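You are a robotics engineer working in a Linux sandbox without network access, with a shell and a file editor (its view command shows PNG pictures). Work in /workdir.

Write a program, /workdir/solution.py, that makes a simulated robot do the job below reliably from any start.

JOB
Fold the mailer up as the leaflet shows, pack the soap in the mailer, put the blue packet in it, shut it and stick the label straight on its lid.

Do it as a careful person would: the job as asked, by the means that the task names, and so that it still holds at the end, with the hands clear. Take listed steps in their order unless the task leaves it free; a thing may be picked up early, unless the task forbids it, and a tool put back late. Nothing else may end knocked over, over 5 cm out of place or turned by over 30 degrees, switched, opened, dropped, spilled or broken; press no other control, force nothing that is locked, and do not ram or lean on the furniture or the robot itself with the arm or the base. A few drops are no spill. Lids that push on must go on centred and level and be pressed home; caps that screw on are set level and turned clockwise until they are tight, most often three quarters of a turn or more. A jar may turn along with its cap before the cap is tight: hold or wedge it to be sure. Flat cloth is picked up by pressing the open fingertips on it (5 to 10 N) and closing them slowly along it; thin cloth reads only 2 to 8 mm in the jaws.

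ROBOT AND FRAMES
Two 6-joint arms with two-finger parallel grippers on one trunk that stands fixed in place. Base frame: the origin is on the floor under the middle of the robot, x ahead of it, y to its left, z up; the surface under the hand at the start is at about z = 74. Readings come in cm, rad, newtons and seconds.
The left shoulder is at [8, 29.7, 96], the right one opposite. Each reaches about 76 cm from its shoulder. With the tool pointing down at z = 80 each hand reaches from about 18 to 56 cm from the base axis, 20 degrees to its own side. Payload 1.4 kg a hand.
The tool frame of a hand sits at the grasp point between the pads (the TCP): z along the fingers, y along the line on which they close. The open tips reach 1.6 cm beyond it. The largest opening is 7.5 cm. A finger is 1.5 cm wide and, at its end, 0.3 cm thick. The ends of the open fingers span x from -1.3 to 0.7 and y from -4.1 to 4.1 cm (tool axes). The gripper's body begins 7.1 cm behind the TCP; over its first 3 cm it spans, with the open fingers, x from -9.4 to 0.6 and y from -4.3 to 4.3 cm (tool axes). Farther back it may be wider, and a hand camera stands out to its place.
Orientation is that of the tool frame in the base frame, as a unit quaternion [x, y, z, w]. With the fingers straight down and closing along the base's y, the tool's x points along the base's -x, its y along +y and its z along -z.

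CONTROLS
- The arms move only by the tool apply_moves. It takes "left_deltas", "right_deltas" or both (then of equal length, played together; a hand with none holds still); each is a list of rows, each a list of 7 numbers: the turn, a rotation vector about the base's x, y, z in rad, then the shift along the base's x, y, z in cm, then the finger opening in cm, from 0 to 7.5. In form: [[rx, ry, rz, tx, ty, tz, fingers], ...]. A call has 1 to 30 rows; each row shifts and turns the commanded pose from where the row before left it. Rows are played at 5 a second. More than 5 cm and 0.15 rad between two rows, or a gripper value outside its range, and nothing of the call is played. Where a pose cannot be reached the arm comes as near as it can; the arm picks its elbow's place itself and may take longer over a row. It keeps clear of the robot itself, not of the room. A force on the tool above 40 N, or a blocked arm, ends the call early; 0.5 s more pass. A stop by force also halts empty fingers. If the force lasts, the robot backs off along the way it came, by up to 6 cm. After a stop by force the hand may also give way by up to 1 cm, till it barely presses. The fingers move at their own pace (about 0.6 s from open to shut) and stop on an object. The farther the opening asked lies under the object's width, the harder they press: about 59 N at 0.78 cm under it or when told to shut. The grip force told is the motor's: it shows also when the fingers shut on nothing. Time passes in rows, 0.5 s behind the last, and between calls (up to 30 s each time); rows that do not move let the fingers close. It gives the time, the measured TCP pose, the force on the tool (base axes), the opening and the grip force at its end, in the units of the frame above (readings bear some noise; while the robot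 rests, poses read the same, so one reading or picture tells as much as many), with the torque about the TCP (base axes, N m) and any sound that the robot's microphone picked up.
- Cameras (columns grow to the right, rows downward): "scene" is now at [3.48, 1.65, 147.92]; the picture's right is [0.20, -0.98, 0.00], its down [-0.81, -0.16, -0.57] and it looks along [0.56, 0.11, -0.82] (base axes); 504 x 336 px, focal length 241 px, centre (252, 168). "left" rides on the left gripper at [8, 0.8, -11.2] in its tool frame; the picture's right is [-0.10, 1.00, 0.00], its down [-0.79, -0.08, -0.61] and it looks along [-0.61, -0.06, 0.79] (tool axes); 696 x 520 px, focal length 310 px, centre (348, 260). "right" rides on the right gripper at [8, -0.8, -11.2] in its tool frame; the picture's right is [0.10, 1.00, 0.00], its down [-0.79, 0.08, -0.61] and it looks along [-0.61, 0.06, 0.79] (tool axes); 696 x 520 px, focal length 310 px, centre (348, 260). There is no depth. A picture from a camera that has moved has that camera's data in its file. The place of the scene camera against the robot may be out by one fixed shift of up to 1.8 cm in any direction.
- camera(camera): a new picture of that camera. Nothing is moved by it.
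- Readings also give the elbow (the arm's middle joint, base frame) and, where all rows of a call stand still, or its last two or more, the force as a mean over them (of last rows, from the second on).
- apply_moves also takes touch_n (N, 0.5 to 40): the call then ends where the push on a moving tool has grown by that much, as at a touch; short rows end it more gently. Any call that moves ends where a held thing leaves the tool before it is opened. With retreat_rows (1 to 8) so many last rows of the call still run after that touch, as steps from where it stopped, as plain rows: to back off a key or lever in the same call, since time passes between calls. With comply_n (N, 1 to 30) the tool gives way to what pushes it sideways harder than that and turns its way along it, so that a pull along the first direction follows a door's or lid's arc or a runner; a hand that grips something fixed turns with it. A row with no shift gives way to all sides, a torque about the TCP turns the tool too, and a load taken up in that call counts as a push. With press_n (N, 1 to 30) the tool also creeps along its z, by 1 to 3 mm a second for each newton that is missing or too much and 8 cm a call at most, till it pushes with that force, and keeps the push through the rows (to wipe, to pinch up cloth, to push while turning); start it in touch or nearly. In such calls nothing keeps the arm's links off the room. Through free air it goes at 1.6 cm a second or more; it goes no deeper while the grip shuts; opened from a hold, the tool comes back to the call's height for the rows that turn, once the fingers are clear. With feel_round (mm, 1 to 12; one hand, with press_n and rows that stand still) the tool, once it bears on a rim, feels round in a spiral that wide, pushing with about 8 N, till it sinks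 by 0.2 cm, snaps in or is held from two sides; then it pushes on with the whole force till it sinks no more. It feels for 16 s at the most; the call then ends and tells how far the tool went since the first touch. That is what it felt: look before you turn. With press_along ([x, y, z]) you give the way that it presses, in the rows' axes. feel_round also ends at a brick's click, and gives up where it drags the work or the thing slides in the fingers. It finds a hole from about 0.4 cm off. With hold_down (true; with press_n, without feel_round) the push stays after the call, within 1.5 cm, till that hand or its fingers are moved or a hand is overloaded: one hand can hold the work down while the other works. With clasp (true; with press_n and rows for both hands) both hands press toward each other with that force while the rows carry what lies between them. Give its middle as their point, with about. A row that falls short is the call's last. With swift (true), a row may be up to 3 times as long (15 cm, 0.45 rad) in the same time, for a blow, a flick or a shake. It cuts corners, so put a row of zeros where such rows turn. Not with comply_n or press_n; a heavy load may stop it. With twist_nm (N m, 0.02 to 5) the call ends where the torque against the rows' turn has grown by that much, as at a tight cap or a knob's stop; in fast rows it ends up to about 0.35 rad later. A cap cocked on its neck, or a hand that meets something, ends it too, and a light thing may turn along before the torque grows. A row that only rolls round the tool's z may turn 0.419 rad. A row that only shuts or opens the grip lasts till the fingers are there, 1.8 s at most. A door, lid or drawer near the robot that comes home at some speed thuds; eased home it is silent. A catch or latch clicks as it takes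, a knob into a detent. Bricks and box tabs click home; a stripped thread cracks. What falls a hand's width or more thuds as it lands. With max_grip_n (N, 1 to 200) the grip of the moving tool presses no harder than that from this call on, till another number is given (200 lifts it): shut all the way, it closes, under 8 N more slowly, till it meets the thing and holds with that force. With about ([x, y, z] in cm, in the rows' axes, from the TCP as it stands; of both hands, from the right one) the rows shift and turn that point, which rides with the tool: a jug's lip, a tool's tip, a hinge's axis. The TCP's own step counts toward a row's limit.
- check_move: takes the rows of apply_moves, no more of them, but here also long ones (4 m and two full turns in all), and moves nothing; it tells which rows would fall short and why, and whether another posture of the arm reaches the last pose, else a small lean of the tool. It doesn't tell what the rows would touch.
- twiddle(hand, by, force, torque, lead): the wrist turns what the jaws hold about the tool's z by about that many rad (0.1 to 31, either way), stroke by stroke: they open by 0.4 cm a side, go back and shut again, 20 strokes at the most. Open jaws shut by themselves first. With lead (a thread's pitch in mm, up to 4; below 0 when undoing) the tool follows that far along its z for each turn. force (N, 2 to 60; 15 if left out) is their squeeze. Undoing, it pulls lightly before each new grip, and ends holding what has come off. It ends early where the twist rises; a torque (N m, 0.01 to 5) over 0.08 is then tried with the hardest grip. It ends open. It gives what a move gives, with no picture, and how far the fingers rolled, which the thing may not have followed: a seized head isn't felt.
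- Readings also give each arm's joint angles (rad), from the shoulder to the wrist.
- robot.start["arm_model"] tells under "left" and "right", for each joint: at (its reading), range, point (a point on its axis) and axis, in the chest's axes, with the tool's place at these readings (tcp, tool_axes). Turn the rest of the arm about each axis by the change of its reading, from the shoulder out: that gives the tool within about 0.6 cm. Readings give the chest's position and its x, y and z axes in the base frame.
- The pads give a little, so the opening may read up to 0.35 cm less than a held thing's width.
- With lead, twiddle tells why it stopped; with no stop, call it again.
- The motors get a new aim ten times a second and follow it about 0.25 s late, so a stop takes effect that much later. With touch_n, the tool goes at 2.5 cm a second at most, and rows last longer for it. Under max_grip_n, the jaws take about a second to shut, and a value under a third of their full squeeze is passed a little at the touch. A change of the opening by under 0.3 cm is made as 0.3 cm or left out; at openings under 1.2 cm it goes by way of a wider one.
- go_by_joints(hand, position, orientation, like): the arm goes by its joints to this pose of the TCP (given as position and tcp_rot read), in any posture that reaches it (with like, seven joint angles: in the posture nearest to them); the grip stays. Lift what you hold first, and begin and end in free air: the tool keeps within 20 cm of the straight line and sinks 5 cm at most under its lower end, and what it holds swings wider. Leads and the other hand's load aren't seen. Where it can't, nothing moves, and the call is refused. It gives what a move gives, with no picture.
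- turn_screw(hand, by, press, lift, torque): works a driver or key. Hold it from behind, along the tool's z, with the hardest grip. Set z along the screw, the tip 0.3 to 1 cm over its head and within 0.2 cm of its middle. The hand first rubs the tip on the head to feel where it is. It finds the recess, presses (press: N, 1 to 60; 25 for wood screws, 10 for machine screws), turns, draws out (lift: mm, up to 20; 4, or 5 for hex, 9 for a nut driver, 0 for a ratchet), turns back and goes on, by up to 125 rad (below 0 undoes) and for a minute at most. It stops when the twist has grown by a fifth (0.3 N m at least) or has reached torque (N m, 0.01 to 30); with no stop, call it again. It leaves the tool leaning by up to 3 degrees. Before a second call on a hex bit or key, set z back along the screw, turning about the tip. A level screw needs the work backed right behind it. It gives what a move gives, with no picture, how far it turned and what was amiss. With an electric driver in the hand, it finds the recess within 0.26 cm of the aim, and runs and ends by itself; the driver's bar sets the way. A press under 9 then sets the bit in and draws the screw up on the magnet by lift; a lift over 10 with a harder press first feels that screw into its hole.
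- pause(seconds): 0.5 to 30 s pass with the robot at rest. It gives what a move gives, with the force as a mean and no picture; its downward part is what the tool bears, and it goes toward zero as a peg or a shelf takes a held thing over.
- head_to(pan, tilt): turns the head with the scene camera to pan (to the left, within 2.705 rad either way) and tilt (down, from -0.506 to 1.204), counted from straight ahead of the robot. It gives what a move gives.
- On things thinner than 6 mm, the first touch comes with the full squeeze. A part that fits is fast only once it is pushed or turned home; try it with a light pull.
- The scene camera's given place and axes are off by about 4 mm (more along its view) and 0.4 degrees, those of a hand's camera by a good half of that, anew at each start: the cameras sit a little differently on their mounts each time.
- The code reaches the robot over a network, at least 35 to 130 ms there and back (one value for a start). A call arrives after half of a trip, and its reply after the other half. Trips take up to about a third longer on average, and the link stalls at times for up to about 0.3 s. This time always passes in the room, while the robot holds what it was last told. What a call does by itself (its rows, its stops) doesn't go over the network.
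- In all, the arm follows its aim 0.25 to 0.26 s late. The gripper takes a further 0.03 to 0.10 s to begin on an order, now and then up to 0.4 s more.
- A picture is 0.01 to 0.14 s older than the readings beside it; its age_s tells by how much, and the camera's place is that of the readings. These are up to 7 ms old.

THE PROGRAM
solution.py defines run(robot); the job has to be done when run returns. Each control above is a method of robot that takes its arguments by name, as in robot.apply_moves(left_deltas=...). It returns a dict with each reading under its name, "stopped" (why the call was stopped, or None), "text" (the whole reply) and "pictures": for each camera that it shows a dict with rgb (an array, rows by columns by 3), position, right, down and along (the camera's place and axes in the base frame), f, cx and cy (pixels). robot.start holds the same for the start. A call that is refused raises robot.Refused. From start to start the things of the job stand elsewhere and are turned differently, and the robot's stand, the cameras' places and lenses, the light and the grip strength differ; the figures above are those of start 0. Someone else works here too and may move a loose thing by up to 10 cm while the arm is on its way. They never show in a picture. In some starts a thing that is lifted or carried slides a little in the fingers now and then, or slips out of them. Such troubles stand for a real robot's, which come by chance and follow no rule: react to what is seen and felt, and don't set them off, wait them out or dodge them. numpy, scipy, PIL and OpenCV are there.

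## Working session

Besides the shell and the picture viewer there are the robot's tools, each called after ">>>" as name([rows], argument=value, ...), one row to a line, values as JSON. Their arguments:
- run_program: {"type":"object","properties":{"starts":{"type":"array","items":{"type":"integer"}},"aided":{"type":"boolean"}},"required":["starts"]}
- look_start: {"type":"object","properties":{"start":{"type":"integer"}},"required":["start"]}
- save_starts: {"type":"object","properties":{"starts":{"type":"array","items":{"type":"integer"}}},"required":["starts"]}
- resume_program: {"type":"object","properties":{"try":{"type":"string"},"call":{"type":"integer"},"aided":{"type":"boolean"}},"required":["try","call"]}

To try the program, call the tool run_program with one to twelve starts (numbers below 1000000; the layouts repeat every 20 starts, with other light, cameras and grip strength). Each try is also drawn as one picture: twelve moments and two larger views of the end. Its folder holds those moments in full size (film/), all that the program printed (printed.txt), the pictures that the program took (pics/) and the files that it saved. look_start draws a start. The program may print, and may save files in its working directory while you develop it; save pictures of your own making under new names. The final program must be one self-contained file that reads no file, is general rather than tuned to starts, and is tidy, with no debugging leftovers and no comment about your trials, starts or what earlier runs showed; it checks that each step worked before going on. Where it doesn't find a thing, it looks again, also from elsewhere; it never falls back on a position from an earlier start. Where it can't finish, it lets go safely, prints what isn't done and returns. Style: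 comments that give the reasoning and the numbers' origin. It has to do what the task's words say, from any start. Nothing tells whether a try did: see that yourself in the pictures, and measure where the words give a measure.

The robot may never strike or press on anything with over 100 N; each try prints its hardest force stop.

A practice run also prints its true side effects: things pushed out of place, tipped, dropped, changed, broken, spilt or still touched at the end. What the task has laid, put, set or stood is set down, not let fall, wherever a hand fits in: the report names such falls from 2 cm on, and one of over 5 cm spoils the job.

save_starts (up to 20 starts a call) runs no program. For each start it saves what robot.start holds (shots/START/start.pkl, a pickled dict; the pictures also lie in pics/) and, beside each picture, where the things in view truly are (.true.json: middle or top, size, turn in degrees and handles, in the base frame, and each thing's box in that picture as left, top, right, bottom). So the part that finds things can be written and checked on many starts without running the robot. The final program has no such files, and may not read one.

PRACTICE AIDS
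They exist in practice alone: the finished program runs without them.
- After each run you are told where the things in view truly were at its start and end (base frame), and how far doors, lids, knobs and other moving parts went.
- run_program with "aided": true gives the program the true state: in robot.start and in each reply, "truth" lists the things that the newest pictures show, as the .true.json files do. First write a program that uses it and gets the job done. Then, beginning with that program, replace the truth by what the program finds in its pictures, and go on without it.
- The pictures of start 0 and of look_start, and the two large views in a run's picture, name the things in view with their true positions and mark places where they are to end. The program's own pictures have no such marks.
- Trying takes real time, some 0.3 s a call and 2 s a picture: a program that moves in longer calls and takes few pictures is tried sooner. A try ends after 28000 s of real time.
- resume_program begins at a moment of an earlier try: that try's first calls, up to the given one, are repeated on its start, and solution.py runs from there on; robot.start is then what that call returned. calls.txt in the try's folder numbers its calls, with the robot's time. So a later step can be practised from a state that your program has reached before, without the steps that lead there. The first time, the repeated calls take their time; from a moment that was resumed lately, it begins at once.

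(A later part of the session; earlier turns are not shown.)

```bash
cd /workdir && cat dev/lib/f_tray.py
```

```text
# --------------------------------------------------------------------------- folding the tray
# A crease springs back to about 0.6 of the angle at which it has been held for some seconds. So
# each flap is folded to about 140 degrees, and then stands nearly square.

MIDDLE = np.array([0.0, 3.84, 0.0])     # of the smallest circle round the flat blank
WALLS = ("front", "back")


def arc(x, crease, radius, angle, toward=1):
    """A point of a wall that is folded by angle about its crease at y = crease."""
    a = np.radians(angle)
    return x, crease + toward * radius * np.cos(a), CARD / 2 + radius * np.sin(a)


def keyed(key, table):
    """Interpolate the columns of a table whose first column is the key."""
    keys, *columns = np.array(table, float).T
    return [np.interp(key, keys, column) for column in columns]


def pressing(frame, points, gap=0.0):
    """(cost, pose) options for pressing on card at these points.

    Pitched by 12 degrees, the hand has its wrist over the fingertips and does not give way.
    """
    tilts = [(0, 12), (0, 19), (0, 6), (0, 26)] + ([] if gap else [(7, 12), (-7, 12)])
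    return [(0.04 * np.hypot(lean, pitch - 12) + 0.15 * k, frame @ hand(x, y, CARD, yaw, lean, pitch, gap, TOE)[0])
            for k, (x, y) in enumerate(points) for yaw in range(-180, 180, 15) for lean, pitch in tilts]


def hold(rig, arm, points, gap, force, beside=(), lid_angles=(), height=3.0):
    """Pin the blank to the table at one of the points, clear of the other hand and of the lid."""
    options = [(cost, [(T, gap)]) for cost, T in pressing(rig.mailer.frame, points, gap)]
    states = [rig.mailer.changed(dict(back=angle, rock=0)) for angle in lid_angles]
    (T, _), = rig.choose(arm, options, states, placed(rig.mailer.frame, rig.other(arm), beside))
    rig.travel(arm, shift(z=height) @ T, gap)
    rig.go(arm, shift(z=0.3) @ T, speed=6)
    rig.press(arm, force)
    rig.expect(dict(rock=0))


def blank_way(rig, goal):
    """Rows of (x, y, yaw) of the blank's middle that take it to goal past the feeder and the clutter."""
    start, end = (np.r_[at(F, MIDDLE)[:2], yaw_of(F)] for F in (rig.mailer.frame, goal))
    edge = at(inv(rig.mailer.frame), rig.mailer.balls()[:, :3])
    fixed = [block for name, block in rig.blocks.items() if name not in GOODS]
    ways = []
    for spin in np.array([0, 360, -360]) + wrap(end[2] - start[2]):
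        last = np.r_[end[:2], start[2] + spin]
        ways.append([start, last])
        for x in range(-8, 9, 4):           # or by way of a place with room to turn
            for y in range(-12, 17, 4):
                pivot = end[:2] + [x, y]
                ways.append([start, np.r_[pivot, start[2]], np.r_[pivot, last[2]], last])
    best = (np.inf, None)
    for way in ways:
        legs = np.linalg.norm(np.diff(way, axis=0) * [1, 1, 0.2], axis=1)
        if legs.sum() < best[0]:
            rows = np.vstack([np.linspace(a, b, int(leg / 1.5) + 2)[1:] for a, b, leg in zip(way, way[1:], legs)])
            points = np.vstack([at(blank_frame(row), edge) for row in rows])
            room = min(block.gaps(as_balls(points)).min() for block in fixed)
            cost = legs.sum() + 20 * max(1.5 - room, 0)
            if cost < best[0]:
                best = (cost, np.vstack([start, rows]))
    return best[1]


def blank_frame(row):
    return on_table(*row) @ shift(*-MIDDLE)


def slide_blank(rig):
    """Slide and turn the flat blank, under a fingertip of each hand, to where the folding begins."""
    goal = rig.sites["lift"]
    for _ in range(15):
        off = inv(goal) @ rig.see().frame
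        if np.linalg.norm(at(off, MIDDLE) - MIDDLE) < 1.5 and abs(yaw_of(off)) < 5:
            return
        rows = blank_way(rig, goal)
        rows = rows[:max(np.count_nonzero(np.abs(rows[:, 2] - rows[0, 2]) < 55), 2)]
        while not drag(rig, rows):
            if len(rows) == 2:
                raise Failed("the blank is out of reach")
            rows = rows[:len(rows) // 2 + 1]
    raise Failed("the blank does not follow the hands")


def drag(rig, rows):
    """One stroke along these rows, if the hands can make it."""
    # The wrists trail by about 1 cm (7 degrees of a turn), and the blank turns less than the hands do.
    ahead = rows - rows[0]
    rows = rows + ahead * [0.08, 0.08, 0.35] + np.clip(ahead * [1, 1, 2], [-1, -1, -7], [1, 1, 7])
    frames = [blank_frame(rows[k]) for k in np.unique(np.linspace(0, len(rows) - 1, 7).round().astype(int))]
    mailers = [rig.mailer.moved(frame) for frame in frames]
    ways = {}
    for arm in rig.arms:
        # All within 9.5 cm of the middle is card. A far blank is taken by its near half.
        bearing = arm.side * (90 + np.clip(4 * (rows[0, 0] - 40), 0, 32)) - ahead[-1, 2] / 2
        point = rows[0, :2] + at(rz(bearing), [9.5, 0, 0])[:2]
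        options = [(cost, [(shift(z=0.3) @ frame @ inv(frames[0]) @ T, 0) for frame in frames])
                   for cost, T in pressing(shift(z=TABLE), [point])]
        try:
            ways[arm] = rig.choose(arm, options, mailers, ways.get(rig.left, ()))
        except Failed:
            return False
    for arm in rig.arms:
        rig.travel(arm, shift(z=2.7) @ ways[arm][0][0], 0)
        rig.engage(arm)
    if np.linalg.norm(rig.see().frame[:3, 3] - frames[0][:3, 3]) < 1:      # else it has been moved meanwhile
        rig.follow({arm: way[:1] for arm, way in ways.items()})
        rig.follow({arm: [STAY] * 5 + way[1:] + [STAY] for arm, way in ways.items()}, 4,
                   press_n=5, press_along=[0, 0, -1])
        rig.follow({arm: [(shift(z=3) @ arm.here, 0)] for arm in rig.arms})
        rig.mailer = rig.mailer.moved(blank_frame(rows[0] + ahead[-1]))
    for arm in rig.arms:
        arm.command, arm.anchor = arm.reading.copy(), None
    return True


def scoop(out, z, angle=0, under=False):
    """The outer finger at the tuck flap's side edge, with the lid raised by angle.

    Upright, its pad lifts the edge by friction; leaning, it is a wedge that slips under the edge.
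    """
    edge = shift(*arc(7.72, WALL_Y, 17.75, angle)) @ shift(z=-CARD / 2)
    if under:
        return moved(edge, hand(out + 1, 0, z + 1.09, 0, 42, 12 + 0.4 * angle, 5, TOE, 1, 1.5))
    return moved(edge, hand(out, 0, z, 4, 8, 0, 5, HEEL, 1))


def lift_lid(rig):
    """Nothing of the flat blank can be gripped: first bend its whole lid up off the table."""
    left, right = rig.arms
    if rig.mailer["back"] > 14:
        return
    slide_blank(rig)
    rig.approach(left, scoop(0.7, 3))
    rig.engage(left)
    hold(rig, right, [(3, 0.5), (5, 0)], 7, 30,
         [scoop(0, 0), scoop(0, 0, 34)] + [scoop(0, 0, angle, True) for angle in (30, 50, 70)], [65])
    rig.see()
    rig.engage(left)
    # The fingertip has to pass a hair over the table, so feel where that is.
    rig.move(left, [scoop(0.7, 0.6)])
    rig.settle(left, placed(left.anchor, left, [scoop(0.7, 0.6)])[0][0])
    rig.feel(left, shift(z=-1.3) @ left.aim, 4, 0.7)
    z = rig.fingertip(left, HEEL, 1)[2]
    # Aiming 1.8 cm into the edge presses it with about 6 N. Past 14 degrees the crease takes a
    # set, and the edge then stays about 1 cm over the table.
    rig.move(left, [scoop(0.7, z + 0.03), scoop(0.05, z + 0.03), scoop(-1.8, z + 0.12)], 1.5)
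    rig.move(left, [scoop(-1.8, z + 0.12, angle) for angle in (10, 25, 34)], 4)
    rig.move(left, [scoop(-1.8, z, 25), scoop(0, z, 20), scoop(1.5, z, 20)], 5)
    rig.move(left, [scoop(1.5, z + 1, 0, True), scoop(1, z + 0.15, 0, True)]
             + [scoop(-1.3, z + 0.15, angle, True) for angle in range(0, 71, 10)])
    rig.move(left, [scoop(-1.3, z + 0.15, angle, True) for angle in (58, 46, 34, 22)]
             + [scoop(1.5, z, 22, True), scoop(3, z, 28, True)])
    left.anchor = None
    rig.see(["back"], [dict(back=24), dict(back=3)])
    rig.lift_off(right, 6)
    if rig.mailer["back"] <= 14:
        raise Failed("the lid did not come up")


def under_front(rock, depth, gap, out, lean):
    """The lower finger reaching under the front wall's edge, with the blank rocked back."""
    grip = hand(*arc(4.5, WALL_Y, 15.55, rock, -1), 90, lean, 35, gap, 0, -1, depth / 0.82)
    return moved(shift(0.7 * depth, -out), grip)


def front_grip(angle, gap=0, radius=2.6, x=5.0, pitch=30):
    """The fingers astride the front wall, which is folded by angle."""
    return hand(*arc(x, -WALL_Y, radius, angle, -1), 90, angle - 90, pitch, gap)


def fold_front(rig):
    """Pressing the bent lid flat rocks the front wall off the table; pinch it and fold it over."""
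    left, right = rig.arms
    if rig.mailer["front"] > 60:
        return
    lift_lid(rig)
    bend = rig.mailer["back"]
    rig.approach(right, under_front(bend, -2, 4, 1.2, -10))
    rig.engage(right)
    (T, _), = rig.choose(left, [(cost, [(T, 0)]) for cost, T in pressing(rig.mailer.frame, [(-4, 17)])],
                         [rig.mailer.changed(dict(back=0, rock=0))], [(right.here, 4)])
    rig.travel(left, shift(*(8 * UP - rig.mailer.frame[:3, 1])) @ T, 0)
    rig.go(left, shift(z=0.3) @ T, speed=6)
    rig.engage(left)
    rig.expect(dict(rock=bend))
    rock = rig.see(["back", "rock"])["rock"]
    rig.engage(right)
    rig.move(right, [under_front(rock, 0.8, 4, 1.2, -10), under_front(rock, 2.7, 3.8, 0.2, -20)])
    rig.lift_off(left, 9)
    rig.approach(left, hand(22, 12, 12, 0, 20, 15))
    rig.pinch(right, 25, "front wall")

    def grip(angle, radius, gap=0):
        return front_grip(angle, gap, radius, 4.5, 35)

    right.anchor = right.anchor @ shift(y=1.5)
    rig.move(right, [grip(70, 4.2), grip(90, 4.2)])
    rig.mailer = rig.mailer.moved(right.anchor).changed(dict(front=86, rock=0))
    rig.carry(right, grip(90, 4.2), rig.sites["walls"])
    # With the crease set down on the table, the floor lies against it and the wall folds.
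    rig.feel(right, shift(z=-2.7) @ right.aim, 5, 1.5)
    radius = rig.fingertip(right)[2] - CARD / 2
    rig.move(right, [grip(angle, radius) for angle in (102, 110, 122, 130, 138, 146)])
    rig.wait(10)
    rig.move(right, [grip(angle, radius) for angle in (130, 110, 88)])
    rig.move(right, [(None, 6.5), STAY])        # wide, for the lid's weight rocks the blank back again
    rig.move(right, [grip(92, 11, 6.5)])
    right.anchor = None
    if rig.see([*WALLS, "rock"], [dict(rock=bend), {}, dict(front=30)])["front"] <= 60:
        raise Failed("the front wall did not stay up")


def behind_lid(angle, x=5.5):
    """The shut fingers under the lid and back wall, which are folded as one by angle."""
    radius, lean, pitch = (np.interp(angle, *keys) for keys in (
        ([100, 130], [15.6, 11]), ([30, 130], [48, 8]), ([30, 80], [15, 0])))
    return hand(*arc(x, WALL_Y, radius, angle), 0, lean, pitch, 0, TOE)


BESIDE_LID = [hand(x, 22, z, 0, 48, 15, 0, TOE) for x, z in ((11, 4), (9.5, 2), (5.5, 2))]


def fold_back(rig):
    left, right = rig.arms
    rig.approach(left, BESIDE_LID[0])
    rig.engage(left)
    hold(rig, right, [(17.5, 0), (18.5, -2)], 2.5, 25, [behind_lid(angle) for angle in (60, 90, 120, 148)],
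         range(60, 141, 10), 3 + 0.12 * rig.mailer["rock"])
    rig.see(WALLS)
    rig.engage(left)
    rig.move(left, BESIDE_LID + [behind_lid(angle) for angle in range(28, 149, 10)], 8)
    rig.wait(10)
    rig.move(left, [behind_lid(angle) for angle in range(140, 55, -10)], 8)
    left.anchor = None
    rig.see(WALLS, [dict(back=82), dict(back=55), {}])
    rig.lift_off(right)
    if rig.mailer["back"] < 72:
        raise Failed("the back wall did not stay up")


def take_front(rig, arm):
    for _ in range(2):
        frame = rig.see(loose_creases(rig)).frame
        above, astride = rig.choose(arm, [          # near the trunk, the hand has to lean away from it
            (0.08 * lean, placed(frame @ shift(y=-0.5 - 0.07 * lean), arm,
                                 [front_grip(90 + lean, 5, radius) for radius in (7.5, 2.6)])) for lean in (0, 6, 12)])
        rig.travel(arm, *above)
    rig.engage(arm)
    rig.go(arm, *astride, speed=6)
    rig.pinch(arm, 25, "front wall")


def hold_front(rig, arm, angle, site):
    """Take the mailer to a site by its front wall, and hold it down there."""
    if arm.anchor is None:
        take_front(rig, arm)
    rig.move(arm, [front_grip(angle)])
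    rig.carry(arm, front_grip(angle), site)
    rig.move(arm, [moved(shift(z=-0.3), front_grip(angle))])
    rig.expect(dict(front=angle))


def leave_front(rig, arm, angle):
    rig.move(arm, [front_grip(angle), front_grip(angle, 3)])
    rig.move(arm, [front_grip(angle, 3, 8)])
    arm.anchor = None


def loose_creases(rig):
    """The creases that stand wherever they have sprung back to. A locked side holds the walls square."""
    return () if rig.mailer["inner+"] > 89 else WALLS


def pushing(panel, angles, point, attitude):
    """The shut fingers against a panel's outer face, their tip over a point of the flat blank."""
    P = folded(angles)[panel]
    T = hand(*at(P, [*point, 0]), *attitude)[0]
    balls = HAND_BALLS[HAND_BALLS[:, 4] != 0]
    p = at(inv(P) @ T, balls[:, :3])
    normals, offsets = PANEL_SIDES[panel]
    over = (p[:, :2] @ normals.T - offsets).max(1) < 0.5 * balls[:, 3]
    return shift(*-P[:3, 2] * np.max((p[:, 2] + balls[:, 3])[over], initial=0)) @ T, 0


# For each flap: where to push it, from which side the hand comes, and rows of (flap's angle, yaw,
# lean, pitch) that keep the hand clear of the lid and of the other hand. The ears are pushed low:
# higher up, the push would tip their wall and not fold them.
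PUSHES = {
    "back ear+": ((13.0, 6.5), (3, 0, 2.5), [(-15, 10, 42, 0), (0, 10, 42, 0), (50, 3, 34, 29), (95, -4, 33, 32),
                                            (142, -4, 29, 39)]),
    "front ear+": ((13.0, -6.6), (3, 0, 2.5), [(-15, 34, 33, 21), (0, 34, 33, 21), (50, 33, 18, 21),
                                              (95, 35, 10, 40), (142, 70, 10, 40)]),
    "wing+": ((11.9, 15.3), (3, 0, 1), [(-18, 95, 8, 42), (0, 95, 8, 42), (50, 95, -5, 42), (95, 95, -36, 42),
                                       (142, 85, -55, 42)]),
    "tuck": ((3, 24.1), (1, 0, 2.5), [(-10, 90, -35, 30), (50, 90, -35, 30), (142, 90, -25, 30)]),
}


def flap_way(flap, angles):
    """The fingers' way to a flap and round with it, with the other creases at these angles."""
    point, side, attitudes = PUSHES[flap]
    creases = {name: angles.get(name, 0) for name in (*WALLS, "lid")}
    way = [pushing(flap, {**creases, flap: angle}, point, keyed(angle, attitudes))
           for angle in (attitudes[0][0], *range(0, 150, 18))]
    return [moved(shift(*side), way[0])] + way


def fold_flap(rig, arm, flap, loose):
    """Fold an ear, a wing or the tuck flap, at this hand's end, while the other hand holds on."""
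    name = flap.replace("+", arm.end)
    if rig.mailer[name] > 65:
        return
    rig.approach(arm, flap_way(flap, rig.mailer.state)[0])
    way = flap_way(flap, rig.see(loose).state)
    rig.engage(arm)
    rig.move(arm, way[:3], 7)
    if "ear" in flap:
        rig.move(arm, way[3:], 7)
    else:                       # the longer creases are stiff enough to hold the wrist back
        rig.push(arm, placed(arm.anchor, arm, way[3:]))
    rig.wait(6)
    rig.move(arm, way[:4:-1] + [moved(shift(*1.3 * np.array(PUSHES[flap][1])), way[5])], 8)
    arm.anchor = None
    if rig.see(loose, [{name: 84}, {name: 30}, {}])[name] < 65:
        raise Failed(f"the {flap.strip('+')} did not stay folded")


def fold_ears(rig, arm):
    """Fold in the two ears at this hand's end, while the other hand holds the front wall."""
    holder = rig.other(arm)
    hold_front(rig, holder, 84, rig.sites["ears" + arm.end])
    for ear in ("back ear+", "front ear+"):
        fold_flap(rig, arm, ear, ["back"])
    if arm is rig.left:         # else the holder stays for the side wall
        leave_front(rig, holder, 84)


def lid_grip(gap=0, out=0, back=90):
    """The fingers round the upright lid, coming from the side across the flat wing."""
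    return moved(shift(y=WALL_Y) @ rx(back - 90), hand(6.3 + out, 0, 9.3 + 0.5 * out, 90, 0, 55, gap))


def take_lid(rig):
    """Pinch the lid with the left hand, stand it upright and hold the mailer down by it."""
    left = rig.left
    for _ in range(2):
        back = rig.see(loose_creases(rig))["back"]
        rig.approach(left, lid_grip(4, 7, back))
    rig.engage(left)
    rig.move(left, [lid_grip(4, 0, back)], 8)
    rig.pinch(left, 40, "lid")
    rig.move(left, [lid_grip(), moved(shift(z=-0.5), lid_grip())], 4)
    rig.expect(dict(back=90, lid=0))


def leave_lid(rig):
    rig.move(rig.left, [lid_grip(), STAY, (None, 4), STAY, lid_grip(4, 8)], 8)
    rig.left.anchor = None


# --------------------------------------------------------------------------- the double side walls
# A side has three creases: under its outer wall, under its narrow rim and under its inner wall.

LOCKED = (90, 81, 99)
SPRUNG = [(0, 0, 0), (25, 0, 0), (52, 0, 0), (52, 35, 10), (52, 55, 20), (52, 52, 64)]  # let go at any stage
HALF_ROLLED = (92, 60, 20)
TIPPED = 14                 # how far the mailer is tipped to get a finger under a flat side
# Rows of (sum of the three angles, the hand's lean, pitch and gap, how far out on the blank the
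# inner fingertip is, and how far under the card). At first the side's edge rests on that finger's
# back; later its tip pushes, and the hand opens so that the other comes down behind the outer wall.
ROLLING = [(0, 65, 3, 0, 17.9, 2.8), (60, 28, 9, 1, 18.2, 1.2), (90, 15, 13, 4.3, 18.5, 0.5),
           (110, 13, 15, 6.5, 18.7, 0.25), (150, 8, 18, 6.5, 19.1, 0.25), (200, 8, 22, 6.5, 19.1, 0.25),
           (245, 0, 24, 4.5, 19.1, 0.25)]


def side_creases(angles, end="+"):
    return {name + end: angle for name, angle in zip(("side", "rim", "inner"), angles)}


def under_side(angles, clear=0.0):
    """The inner finger under a side's far end."""
    lean, pitch, gap, out, under = keyed(sum(angles), ROLLING)
    return hand(*at(folded(side_creases(angles))["inner+"], [out, -2, -under - clear]), 0, lean, pitch, gap, 0, -1)


def tilt(angle, pivot):
    """Raises the +x end by angle about the line x = pivot."""
    return shift(x=pivot) @ ry(-angle) @ shift(x=-pivot)


def side_entry(angles, pivot):
    """The fingers' way in under the tipped mailer's side, low enough to pass however it sags."""
    low = moved(tilt(TIPPED, pivot), under_side(angles, 2.8))
    return drawn_back(low, 5.5), low


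def round_side(angle, gap):
    """The fingers round a side that has been rolled but is not locked, its outer wall at angle."""
    return moved(tilt(angle - 92, SIDE_X), hand(7.3, -2, 4, 0, 8, 22, gap))


def side_grip(gap, z=2.3):
    """The fingers astride a side's double wall."""
    return hand(9.0, -1.6, z, 0, 0, 24, gap)


def see_side(rig, arm, *likely):
    """The angles of the side at this hand's end."""
    mailer = rig.see(loose_creases(rig), [side_creases(angles, arm.end) for angles in (*likely, *SPRUNG, LOCKED)])
    return np.array([mailer[name] for name in side_creases(LOCKED, arm.end)])


def roll(rig, arm, angles, *stages):
    """Lead the side's far end on from these angles through the stages. Returns the last angles."""
    for stage in np.maximum(angles, stages):
        rig.move(arm, [under_side(between) for between in np.linspace(angles, stage, 7)[1:]])
        angles = stage
    return angles


def raise_side(rig, arm, angles, holding, pivot):
    """Stand a side's outer wall up and begin to roll the rest over. Returns its angles.

    The other hand tips the mailer about x = pivot, so that this one can get under the side.
    holding(k) is its grip, from k = 0 (tipped) to 1 (down again).
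    """
    holder = rig.other(arm)
    rolled = sum(angles) > 150      # a finger under its end would then push the outer wall outward
    entry = (drawn_back(round_side(angles[0], 7), 5), round_side(angles[0], 7)) if rolled else side_entry(angles, pivot)
    rig.approach(arm, entry[0])
    rig.see(loose_creases(rig))
    rig.engage(arm)
    if rolled:
        rig.move(holder, [holding(1)], 5)
        rig.move(arm, [*entry] + [round_side(angle, 4.8) for angle in np.linspace(angles[0], 92, 5)])
        return np.r_[92, angles[1:]]

    def together(k):
        return (moved(tilt(TIPPED * (1 - k), pivot), under_side(np.maximum(angles, (10 + 50 * k, 0, 0)))),
                moved(tilt(-TIPPED * (1 - k), -pivot), holding(k)))

    under, held = zip(*map(together, np.linspace(0, 1, 5)))
    rig.move(holder, held[:1], 5)
    rig.move(arm, [*entry, under[0]])
    rig.follow({arm: placed(arm.anchor, arm, under[1:]), holder: placed(holder.anchor, holder, held[1:])}, 6)
    if holder.gap < CARD / 2:
        raise Failed("the mailer slipped out of the fingers")
    angles = roll(rig, arm, np.maximum(angles, (60, 0, 0)), (92, 15, 12), HALF_ROLLED)
    if see_side(rig, arm, angles)[0] < 70:
        raise Failed("a side wall did not come up")
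    return angles


def lock_side(rig, arm, angles):
    """Roll the inner wall down, and squeeze the double wall until its tab clicks into the floor's slot.

    A hard squeeze drags the tab across the floor, but tilts the rim; under a light one the rim can
    settle, and a push down seats the tab.
    """
    heard = rig.clicks
    rig.engage(arm)
    roll(rig, arm, angles, (92, 92, 30), (92, 92, 65))
    for _ in range(4):
        for gap, z in ((3, 1.9), (2.2, 1.8), (1.2, 2.2)):
            if gap < arm.gap_command:
                rig.move(arm, [side_grip(gap, z), STAY], 3, max_grip_n=45)
        rig.move(arm, [side_grip(0)] + [STAY] * 8, 4, max_grip_n=7)
        if arm.gap < 2 * CARD:
            raise Failed("a side wall got away")
        for z in (1.8, 1.3, 0.8):
            if rig.clicks == heard:
                rig.move(arm, [side_grip(0, z), STAY], 2)
        rig.move(arm, [(None, 1.6)])
        rig.move(arm, [side_grip(1.6)], 4)
        if rig.clicks > heard:
            return
    # Let it spring open between the fingers, or it would cling to them.
    rig.move(arm, [round_side(92, 4.8), round_side(52, 4.8), round_side(52, 7), drawn_back(round_side(52, 7), 5)])
    rig.expect(side_creases(SPRUNG[-1], arm.end))
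    raise Failed("a side wall did not click into the floor")


def expect_locked(rig, arm):
    rig.expect(dict.fromkeys((*WALLS, "front ear" + arm.end, "back ear" + arm.end), 90))
    rig.expect(side_creases(LOCKED, arm.end))


def first_side(rig):
    left, right = rig.arms
    angles = see_side(rig, right)
    if tuple(angles) != LOCKED:
        hold_front(rig, left, 84, rig.sites["side+"])
        # Lifted, the mailer hangs from its front wall at 78 degrees. Set down, that wall is pressed
        # down and square; its ear then rubs on the outer wall and keeps it so.
        angles = raise_side(rig, right, angles,
                            lambda k: moved(tilt(1.5 * k, 20), front_grip(78 if k == 0 else 84 + 7 * k)), -20)
        rig.expect({"front": 90, **side_creases(angles)})
        leave_front(rig, left, 90)
        take_lid(rig)       # while the back wall leans, its ear's corner stands in the rim's way
        lock_side(rig, right, angles)
        rig.pinch(right, 15, "side wall")
        leave_lid(rig)
    expect_locked(rig, right)


def second_side(rig):
    left, right = rig.arms
    rig.approach(left, hand(22, -2, 16, 0, 25, 10))
    angles = see_side(rig, left)
    if right.anchor is None:
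        rig.approach(right, side_grip(4, 9))
        rig.see()
        rig.engage(right)
        rig.move(right, [side_grip(4, 9), side_grip(4)])
        rig.pinch(right, 15, "side wall")
    if tuple(angles) != LOCKED:
        rig.carry(right, side_grip(0), rig.sites["side-"])
        lock_side(rig, left, raise_side(rig, left, angles, lambda k: side_grip(0, 2.3 - 0.3 * k), -9.5))
        leave_side(rig, left)
    expect_locked(rig, left)
    rig.carry(right, side_grip(0), rig.sites["pack"])
    leave_side(rig, right)


def leave_side(rig, arm):
    rig.move(arm, [(None, 4)])
    rig.move(arm, [side_grip(4, 9)])
    arm.anchor = None
    rig.rest(arm)
```

```bash
cd /workdir && cat dev/lib/g_pack.py dev/lib/h_main.py
```

```text
# --------------------------------------------------------------------------- packing

# For each of the goods: its place in the mailer, which leaves 1 cm to spare beside the lid's
# wings, and the direction and the width across which it is gripped.
GOODS = {"soap": (shift(2.55, 0.2, CARD), 90, 5.2), "packet": (shift(-4.6, 0.2, CARD) @ rz(90), 0, 6.0)}
GENTLE = 7.5        # newtons: holds a light carton without denting it


def look_for(rig, name):
    """Find the soap, the packet or the feeder from the head, turning it if need be."""
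    skip = [block for other, block in rig.blocks.items() if other != name and other not in GOODS]
    for pan in PANS:
        view = rig.overview(pan)
        place = find_feeder(view) if name == "feeder" else find_goods(view, name, skip=skip)
        if place is not None:
            rig.blocks[name] = Block(place, SIZES[name])
            return
    raise Failed(f"the {name} is not in sight")


def carrying_ways(name, place, goals):
    """(cost, way) options: the hand before and at the thing's place, and over and at a goal."""
    _, across, width = GOODS[name]
    ways = []
    for yaw, pitch, lean in product((across, across + 180), range(-30, 46, 15), range(-10, 11, 5)):
        z = 0.45 + 0.8 * abs(np.sin(np.radians(pitch))) + width / 2 * abs(np.sin(np.radians(lean)))
        G = hand(0, 0, z, yaw, lean, pitch)[0]
        ways += [(0.02 * abs(pitch - 10) + 0.08 * abs(lean),
                  [(place @ G @ shift(z=-6), 7.5), (place @ G, 7.5),
                   (shift(z=7.5) @ goal @ G, width + 0.6), (goal @ G, width + 0.6)]) for goal in goals]
    return ways


def draw_near(rig, name, place):
    """Draw a thing that is too far away to be gripped toward the arm, under a fingertip."""
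    arm = rig.left
    toward = unit((arm.foot - place[:3, 3]) * [1, 1, 0])
    yaw, top = np.degrees(np.arctan2(toward[1], toward[0])) + 90, at(place, SIZES[name][2] * UP)
    way = rig.choose(arm, [
        (0.03 * pitch, [moved(shift(*offset), hand(*top, yaw, 0, pitch, 0, TOE))
                        for offset in (3 * UP, 0.3 * UP, 10 * toward + 0.3 * UP)]) for pitch in range(20, 70, 5)])
    rig.travel(arm, *way[0])
    rig.go(arm, *way[1], speed=6)
    rig.follow({arm: [STAY] * 5 + way[2:]}, 4, press_n=3, press_along=[0, 0, -1])
    rig.lift_off(arm)
    return shift(*9 * toward) @ place


def pick_up(rig, name, goals):
    """Take one of the goods with a grip that suits one of the goals. Returns the hand's pose there."""
    arm, width = rig.left, GOODS[name][2]
    place = rig.blocks.pop(name).frame
    for _ in range(7):
        try:
            (before, _), (grip, _), _, (goal, _) = rig.choose(arm, carrying_ways(name, place, goals))
        except Failed:
            place = draw_near(rig, name, place)
            continue
        rig.travel(arm, before, 7.5)
        seen = find_goods(rig.look(arm), name, Grid(place[:2, 3], (16, 16), 0.25))
        if seen is None:
            raise Failed(f"the {name} is no longer there")
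        if abs(yaw_of(inv(place) @ seen)) > 90:
            seen = seen @ rz(180)
        if alike(place, seen, 0.25, 3):         # twice the same: it is not being moved
            break
        place = seen
    else:
        raise Failed(f"the {name} cannot be got at")
    rig.settle(arm, blend(before, grip, 0.5))
    if rig.feel(arm, grip, 6, 2.5):
        raise Failed(f"a finger came down on the {name}")
    rig.follow({arm: [(None, 0)] * 10}, max_grip_n=GENTLE)
    if abs(arm.gap - width) > 0.7:
        raise Failed(f"the {name} was missed")
    arm.load = at(inv(grip), Block(place, SIZES[name]).corners())
    rig.go(arm, blend(before, grip, 0.4))
    return goal


def set_down(rig, name, goal):
    """Lower what the left hand carries until it stands, and let go."""
    arm, width = rig.left, GOODS[name][2]
    if abs(arm.gap - width) > 0.7:
        arm.load = NO_LOAD
        raise Failed(f"the {name} slipped out of the fingers")
    rig.feel(arm, shift(z=-0.5) @ goal, 4, 2.5)
    rig.follow({arm: [(None, width + 0.6)] * 2})
    arm.load = NO_LOAD
    rig.go(arm, shift(z=7.5) @ goal)


def is_packed(rig, view, name):
    frame = rig.mailer.frame
    seen = find_goods(view, name, Grid(frame[:2, 3], (12, 12), 0.25), CARD)
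    return seen is not None and bool(np.all(np.abs(at(inv(frame), seen[:3, 3])[:2]) < (7.5, 4)))


def pack(rig, name):
    left = rig.left
    rig.rest(left)
    frame = rig.see(["lid"]).frame
    if is_packed(rig, rig.overview(), name):
        return
    look_for(rig, name)
    goal = inv(frame) @ pick_up(rig, name, [frame @ GOODS[name][0] @ rz(yaw) for yaw in (0, 180)])
    rig.travel(left, shift(z=7.5) @ frame @ goal, speed=15)
    goal = rig.see(["lid"]).frame @ goal
    rig.travel(left, shift(z=7.5) @ goal, speed=15)
    set_down(rig, name, goal)
    if not is_packed(rig, rig.look(left), name):
        raise Failed(f"the {name} is not to be seen in the mailer")


# --------------------------------------------------------------------------- shutting

def fold_flaps(rig):
    """The right wing and the tuck flap, while the left hand steadies the lid."""
    take_lid(rig)
    for flap in ("wing+", "tuck"):
        fold_flap(rig, rig.right, flap, [])
    leave_lid(rig)


def fold_last_wing(rig):
    hold_front(rig, rig.right, 90, rig.sites["wing"])
    fold_flap(rig, rig.left, "wing+", ["lid"])
    rig.rest(rig.left)
    rig.carry(rig.right, front_grip(90), rig.sites["shut"])
    leave_front(rig, rig.right, 90)


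def wedge(lid, lean, gap, pitch=48, below=2.6):
    """The fingers over the fold of the tuck flap, the rear one this far down the back of the lid."""
    P = folded(dict(back=90, lid=lid))["lid"]
    return hand(*at(P, [1.5, TUCK_Y - below, 0]), 90, lean, pitch, gap, TOE, 1)


def wedge_entry(lid):
    """The open fingers above that fold, and then astride it."""
    astride = wedge(lid - 4, 20 - min(lid, 50), 3.6, below=2.3)
    return moved(shift(*at(rx(0.5 * lid), [0, 0.5, 4.5])), astride), astride


SHUT = {"lid": 90, "tuck": 90, "wing+": 90, "wing-": 90}


def shut_lid(rig):
    """Hold the tuck flap bent well in, so that it passes inside the front wall, and lower the lid."""
    right = rig.right
    for _ in range(2):
        lid = rig.see(["lid", "tuck"])["lid"]
        rig.approach(right, wedge_entry(lid)[0])
    rig.engage(right)
    rig.move(right, wedge_entry(lid)[1:], 5)
    # A gap of 2.3 cm bends the flap to 140 degrees. Bent more, it would no longer spring out
    # against the front wall, and that is what keeps the lid shut.
    rig.move(right, [wedge(lid, 2 + 18 * k - min(lid, 50), 2.3 + 1.3 * k) for k in (0.75, 0.5, 0.25, 0)],
             5, max_grip_n=40)
    rig.move(right, [wedge(angle, max(2 - angle, -47), 2.3) for angle in range(10, 81, 10) if angle > lid], 5)
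    # The hand rolls off the flap about its rear fingertip, and presses the lid home with 20 N.
    rig.move(right, [wedge(82, -38, 2.9), wedge(82, -28, 3.4, 40), wedge(82, -12, 5, 30), wedge(83, 2, 5, 15),
                     wedge(88, 2, 5, 15)], 5)
    for angle in range(92, 108, 3):
        if right.force[2] < 18:
            rig.move(right, [wedge(angle, 2, 5, 15), STAY], 1)
    rig.wait(5)
    rig.move(right, [moved(shift(z=8), wedge(90, 2, 5, 15))], 5)
    right.anchor = None
    rig.expect(SHUT)
    rig.rest(right)
    if rig.see(["lid"], [{}, dict(lid=55), dict(lid=25)])["lid"] < 78:      # if not, it springs back to 55
        raise Failed("the lid did not stay shut")


# --------------------------------------------------------------------------- the label

LID_TOP = 5.6
ON_LID = shift(1.7, 0.15, LID_TOP)      # the label's middle, as the leaflet's view from above has it
HELD = 1.4                              # how much of its length is between the pads
LAY_SLOPE = 38                          # of the hand as it lays the label; flatter, the wrist meets the trunk


class LabelGrip:
    """The right hand's grip on the label's near end, in the label's frame.

    finger is the one that goes underneath, and skew turns the hand in the label's plane.
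    """

    def __init__(self, finger, skew):
        self.finger, self.skew = finger, skew

    def pose(self, y, z, slope, gap):
        """The lower fingertip at y, z from the near end, with the hand pointing down by slope."""
        return moved(shift(0, y - LABEL[1] / 2, z) @ rx(-slope) @ rz(self.skew),
                     hand(0, 0, 0, -90 * self.finger, 90 * self.finger, 0, gap, 0, self.finger))

    def raised(self, angle, slope=LAY_SLOPE, gap=0, radius=LABEL[1] - HELD):
        """The grip with the label raised by angle about its far end."""
        return self.pose(LABEL[1] - radius * np.cos(np.radians(angle)), radius * np.sin(np.radians(angle)), slope, gap)

    def peeling(self, slope):
        """The ways by which the lower finger hooks the free end, the fingers shut, and the label peels off."""
        c, s = 1.5 * np.cos(np.radians(slope)), 1.5 * np.sin(np.radians(slope))
        return ([self.pose(y, z, slope, 4) for y, z in ((c - 2.5, 1 - s), (c - 1, -s), (c + 0.1, -s), (HELD, 0))],
                [self.pose(HELD, 0.2, slope, gap) for gap in (3, 2, 1, 0, 0, 0, 0)],
                [self.raised(angle, slope, 0, radius)
                 for angle, radius in ((14, 6.1), (29, 6.1), (43, 6.2), (52, 6.6), (54, 10))])

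    def laying(self):
        """The hand over the lid, with the label's far end down, with all of it down, and drawn away."""
        return [moved(shift(z=2.5), self.raised(LAY_SLOPE)), self.raised(LAY_SLOPE), self.raised(8, gap=2),
                self.raised(5, gap=2, radius=9), self.raised(24, gap=2, radius=12)]


def lower_finger(rig):
    """The finger that the wrist's range lets pass under the label, as the feeder is turned."""
    x, y, _ = at(inv(rig.blocks["feeder"].frame), rig.right.foot)
    return 1 if np.degrees(np.arctan2(-x, -y)) > 28 else -1


def peel_label(rig):
    """Take the label off the feeder by the end that juts out. Returns the grip."""
    right, height = rig.right, SIZES["feeder"][2]
    for arm in rig.arms:
        rig.rest(arm)
    look_for(rig, "feeder")
    lid = rig.see().frame @ ON_LID
    label = rig.blocks["feeder"].frame @ inv(FEEDER_FROM_LABEL)
    for _ in range(4):
        options = {}
        for skew, slope in product(range(-15, 46, 10), range(45, 81, 5)):
            grip = LabelGrip(lower_finger(rig), lower_finger(rig) * skew)
            hook, _, peel = grip.peeling(slope)
            options[grip, slope] = (0.03 * abs(slope - 60) + 0.02 * abs(skew - 15),
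                                    placed(label @ shift(z=height), right, [hook[0], peel[-1]])
                                    + placed(lid, right, grip.laying()))
        way = rig.choose(right, options.values())
        grip, slope = next(key for key in options if options[key][1] is way)
        rig.travel(right, shift(z=2) @ way[0][0], 4)
        before, label = label, find_label(rig.look(right), label, height)
        if label is None:
            raise Failed("the label is not on the feeder")
        rig.blocks["feeder"].frame = label @ FEEDER_FROM_LABEL
        if alike(before, label, 0.3, 2):
            break
    right.anchor = label @ shift(z=height)
    hook, pinch, peel = grip.peeling(slope)
    rig.move(right, hook, 3)
    rig.move(right, pinch, 5, max_grip_n=30)
    rig.move(right, peel, 3)
    right.load = at(inv(grip.raised(0, 0)[0]), rectangle(LABEL))
    return grip


def label_slip(rig, grip):
    """How the label lies in the right hand, against how it should, as the left hand's camera sees it."""
    left, right = rig.arms
    plane, level = right.here @ inv(grip.raised(0, 0)[0]), shift(z=TABLE)
    options = []
    for yaw, lean, pitch in product(range(-180, 180, 20), (-20, 0, 20), (0, 15, 30)):
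        R = pose(hand(0, 0, 0, yaw, lean, pitch)[0][:3, :3], (0, 0, 0))
        sight = at(R, [-0.26, 0, 0.97])         # well clear of the fingers
        options.append((5 * sight @ plane[:3, 2] + 5, [(looking(left, R, plane[:3, 3] - 22 * sight), 0)]))
    rig.travel(left, *rig.choose(left, options, beside=[(right.here, 0)])[0])
    view = rig.look(left)
    view.camera = level @ inv(plane) @ view.camera
    seen = find_label(view, level, -0.2)        # it droops a little
    if seen is None and find_feeder(rig.overview()) is not None:
        right.load = NO_LOAD
        raise Failed("the label stayed on the feeder")
    return np.eye(4) if seen is None or alike(seen, level, 0.5, 2) else inv(level) @ seen


def lay_label(rig):
    """Lay the label down from its far end. It clings to the right hand unless the left one pins it."""
    left, right = rig.arms
    grip = peel_label(rig)
    way = grip.laying()
    rig.travel(right, *placed(rig.mailer.frame @ ON_LID, right, way)[0], speed=12)
    slip = label_slip(rig, grip)
    label = rig.see().frame @ ON_LID
    right.anchor = label @ inv(slip)
    rig.travel(right, *placed(right.anchor, right, way)[0], speed=12)
    *pins, (waiting, _) = rig.choose(left, [
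        (0.03 * np.hypot(lean, pitch - 12), [moved(P, hand(0, y, 0, yaw, lean, pitch, 0, TOE))
                                             for P, y in ((label, 2.8), (label, 1), (shift(0, 5, 5) @ label, 2.8))])
        for yaw, lean, pitch in product(range(-180, 180, 20), range(-30, 31, 15), (12, 25, 38, 50))],
        beside=placed(label, right, way[1:]))
    rig.travel(left, waiting, 0)
    rig.move(right, way[:2] + [grip.raised(angle) for angle in (29, 22, 15, 8)], 2.5)
    for T, _ in pins:
        rig.follow({left: [(shift(z=0.8) @ left.here, 0), (shift(z=0.8) @ T, 0)]})
        rig.feel(left, shift(z=-1.2) @ T, 8, 2)
    rig.go(left, shift(z=-0.3) @ left.here)
    rig.move(right, [(None, 1), (None, 2), STAY])
    rig.move(right, way[3:], 3)
    right.load, right.anchor = NO_LOAD, None
    rig.follow({left: [(shift(z=0.8) @ left.here, 0), (waiting, 0)]})
    rig.rest(right)


def label_on_lid(rig):
    """The label's pose on the shut lid."""
    wanted = rig.see(["lid"], [SHUT, dict(lid=55)]).frame @ ON_LID
    if rig.mailer["lid"] < 78:
        raise Failed("the lid has come open")
    seen = find_label(rig.overview(), wanted, LID_TOP)
    if seen is None or not alike(seen, wanted, 1.5, 6):
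        raise Failed("the label does not lie straight on the lid")
    return seen @ shift(z=LID_TOP)


def press_label(rig):
    """Dab the label down along its middle and at its corners; rubbing would drag the mailer."""
    left = rig.left
    rig.rest(left)
    label = label_on_lid(rig) @ shift(z=-CARD)
    points = [(1.4, 3.1), (-1.4, 3.1), (0, 1.9), (0, 0.6), (0, -0.6), (0, -1.9), (1.4, -3.1), (-1.4, -3.1)]
    way = rig.choose(left, [(cost, [(label @ shift(*point) @ inv(label) @ T, 0) for point in [(0, 0, 4)] + points])
                            for cost, T in pressing(label, [(0, 0)])])
    rig.travel(left, *way[0])
    for T, _ in way[1:]:
        rig.follow({left: [(shift(z=1) @ left.here, 0), (shift(z=0.8) @ T, 0)]})
        rig.feel(left, shift(z=-1.2) @ T, 8, 2)
    rig.lift_off(left, 4)
    rig.rest(left)
    label_on_lid(rig)


# --------------------------------------------------------------------------- laying out the work

def stages(rig):
    """For each stage: where the mailer lies best for the arms on a bare table, how it is folded
    then, and the widest poses of the left and the right hand."""
    walls = dict(front=84, back=82)
    ears = dict.fromkeys(("front", "back", "front ear-", "back ear-", "front ear+", "back ear+"), 90)
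    side = {**ears, "side+": 90, "rim+": 90, "inner+": 90}
    tray = {**side, "side-": 90, "rim-": 90, "inner-": 90}
    pushes = {flap: flap_way(flap, walls if "ear" in flap else tray)[::3] for flap in PUSHES}
    ear_pushes = pushes["front ear+"] + pushes["back ear+"]

    def rolling(pivot):
        return [*side_entry(SPRUNG[0], pivot), under_side((60, 0, 0)), under_side(HALF_ROLLED), side_grip(4, 9)]

    return {
        "lift": ((33.5, 5, -60), {}, [scoop(0.7, 0), scoop(1.5, 1, 0, True), scoop(-1.3, 0, 70, True)],
                 [under_front(25, -2, 4, 1.2, -10), under_front(25, 2.7, 3.8, 0.2, -20)]),
        "walls": ((34.5, 5, -99), dict(front=86), [BESIDE_LID[0], BESIDE_LID[-1], behind_lid(90), behind_lid(148)],
                  [moved(shift(y=-2), front_grip(96, 5)), front_grip(146, 0, 4.2, 4.5, 35),
                   hand(17.5, 0, CARD, 90, 0, 12, 2.5)]),
        "ears-": ((39, 4, -90), walls, ear_pushes, [front_grip(84, 4)]),
        "ears+": ((39, 4, -90), walls, [front_grip(84, 4)], ear_pushes),
        "side+": ((39, 4, -90), ears, [front_grip(78, 4), lid_grip(4, 7, 70)], rolling(-20)),
        "side-": ((39, 4, -90), side, rolling(-9.5), [side_grip(0)]),
        "pack": ((39, 4, -90), tray, [lid_grip(), lid_grip(4, 8), hand(-2.55, 0, 1, 90, 0, 15, 6)],
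                 [side_grip(4, 9)] + pushes["wing+"] + pushes["tuck"]),
        "wing": ((39, 4, -90), tray, pushes["wing+"], [front_grip(90)]),
        "shut": ((39, 4, -90), tray, [],
                 [front_grip(90), *wedge_entry(0), wedge(50, -47, 2.3), wedge(80, -47, 2.3), wedge(90, 2, 5, 15)]
                 + [moved(ON_LID, grip) for grip in LabelGrip(lower_finger(rig), 20 * lower_finger(rig)).laying()]),
    }


def over_table(rig, points):
    """How far the outermost of the points is within the table's edge."""
    return min(cv2.pointPolygonTest(rig.table, (float(x), float(y)), True) for x, y, _ in points)


def choose_site(rig, best_place, angles, *grips):
    """The place nearest to the best one at which mailer and hands keep clear of what stands about."""
    edge = at(shift(z=-TABLE), Mailer(0, 0, 0).changed(angles).balls()[:, :3])
    fixed = [block for name, block in rig.blocks.items() if name not in GOODS]

    def rooms(site):
        yield over_table(rig, at(site, rectangle((2 * SIDE_X, 2 * WALL_Y)))) + 1
        balls = as_balls(at(site, edge))
        yield min(block.gaps(balls).min() for block in fixed) - 1
        for arm, way in zip(rig.arms, grips):
            for T, gap in placed(site, arm, way):
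                yield 25 * arm.slack(T) - 1.5
                balls = arm_balls(arm, T, gap)
                yield min(TRUNK.gaps(balls).min() - 1.5, *(block.gaps(balls).min() - 0.5 for block in fixed))

    offsets = np.array(list(product(range(-8, 9, 1), range(-12, 21, 2), range(-24, 25, 4))))
    costs = np.linalg.norm(offsets * [0.1, 0.05, 0.04], axis=1)
    best, chosen = -np.inf, None
    for k in np.argsort(costs):
        site, room = on_table(*(offsets[k] + best_place)), 1.5
        for each in rooms(site) if room - costs[k] > best else ():
            room = min(room, each)
            if room - costs[k] <= best:
                break
        if room - costs[k] > best:
            best, chosen = room - costs[k], site
    return chosen


def survey(rig):
    """Calibrate, find everything on the table, and decide where each stage is to be done."""
    rig.mailer, rig.blocks = None, {}
    rig.mailer = calibrate(rig)
    view = rig.overview()
    rig.table = table_outline(view)
    for name in ("feeder", *GOODS):
        look_for(rig, name)
    for k, block in enumerate(find_clutter(view, rig.mailer, list(rig.blocks.values()))):
        rig.blocks[f"thing {k + 1}"] = block
    rig.sites = {name: choose_site(rig, *stage) for name, stage in stages(rig).items()}


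def work_area(rig):
    """Balls on all that the mailer and the hands will sweep close over the table."""
    balls = [rig.mailer.moved(blank_frame(row)).balls() for row in blank_way(rig, rig.sites["lift"])[1::2]]
    for name, (_, angles, *grips) in stages(rig).items():
        balls.append(rig.mailer.moved(rig.sites[name]).changed(angles).balls())
        balls += [arm_balls(arm, *grip) for arm, way in zip(rig.arms, grips)
                  for grip in placed(rig.sites[name], arm, way)]
    balls = np.vstack(balls)
    return balls[balls[:, 2] - balls[:, 3] < TABLE + 5]


def make_room(rig):
    """Put the goods aside if they lie where the mailer is to be folded."""
    left = rig.left
    rig.see()
    area = work_area(rig)
    for name in GOODS:
        look_for(rig, name)
        if rig.blocks[name].gaps(area).min() > 2:
            continue
        spots = np.array([(x, y, TABLE, 0) for x in range(22, 53) for y in range(20, 64)
                          if 22 < np.hypot(x - left.foot[0], y - left.foot[1]) < 46])
        room = np.min([ball_gaps(spots, area), [over_table(rig, [spot[:3]]) + 2 for spot in spots]]
                      + [block.gaps(spots) for other, block in rig.blocks.items() if other != name], axis=0)
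        x, y = spots[np.argmax(np.minimum(room, 9) - 0.02 * np.hypot(spots[:, 0] - 36, spots[:, 1] - 32)), :2]
        goal = pick_up(rig, name, [on_table(x, y, yaw) for yaw in range(0, 360, 45)])
        rig.travel(left, shift(z=3.5) @ goal, speed=15)
        set_down(rig, name, goal)
        rig.rest(left)
        look_for(rig, name)


# --------------------------------------------------------------------------- the job

STEPS = (
    ("finding the things", survey),
    ("making room", make_room),
    ("folding the front wall", fold_front),
    ("folding the back wall", fold_back),
    ("folding the left ears", lambda rig: fold_ears(rig, rig.left)),
    ("folding the right ears", lambda rig: fold_ears(rig, rig.right)),
    ("locking the right side", first_side),
    ("locking the left side", second_side),
    ("packing the soap", lambda rig: pack(rig, "soap")),
    ("packing the blue packet", lambda rig: pack(rig, "packet")),
    ("folding the right wing and the tuck flap", fold_flaps),
    ("folding the left wing", fold_last_wing),
    ("shutting the lid", shut_lid),
    ("laying the label on the lid", lay_label),
    ("pressing the label down", press_label),
)


def let_go(rig):
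    """Set down what is carried, free both hands and take them out of the way."""
    for arm in rig.arms:
        arm.command = arm.reading.copy()
        if len(arm.load):
            rig.feel(arm, shift(z=TABLE + TIP - arm.here[2, 3]) @ arm.here, 4, 2.5)
        if arm.gap > arm.gap_command + CARD / 2:
            rig.follow({arm: [(None, min(arm.gap + 1.5, 7.5))] * 2})
    for arm in rig.arms:
        if arm.anchor is not None or rig.clearance(arm, arm_balls(arm, arm.here, arm.gap)) < 1:
            back = [shift(z=0.3 * d) @ arm.here @ shift(z=-d) for d in range(1, 8)]
            rig.follow({arm: [(T, None) for T in back if arm.slack(T) > 0] + [STAY]}, 5)
        arm.command, arm.anchor, arm.load = arm.reading.copy(), None, NO_LOAD
    for arm in rig.arms:
        try:
            rig.rest(arm)
        except Failed as why:
            print(f"The {arm.name} hand stays where it is: {why}.")


def attempt(rig, name, step):
    for _ in range(4):
        try:
            step(rig)
            return True
        except (Failed, rig.robot.Refused) as why:
            print(f"Trouble in {name}: {why}.")
            let_go(rig)
    return False


def run(robot):
    rig = Rig(robot)
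    for k, (name, step) in enumerate(STEPS):
        if not attempt(rig, name, step):
            print("Not done: " + ", ".join(name for name, _ in STEPS[k:]) + ".")
            return
    print("The mailer is folded, packed, shut and labelled.")
```

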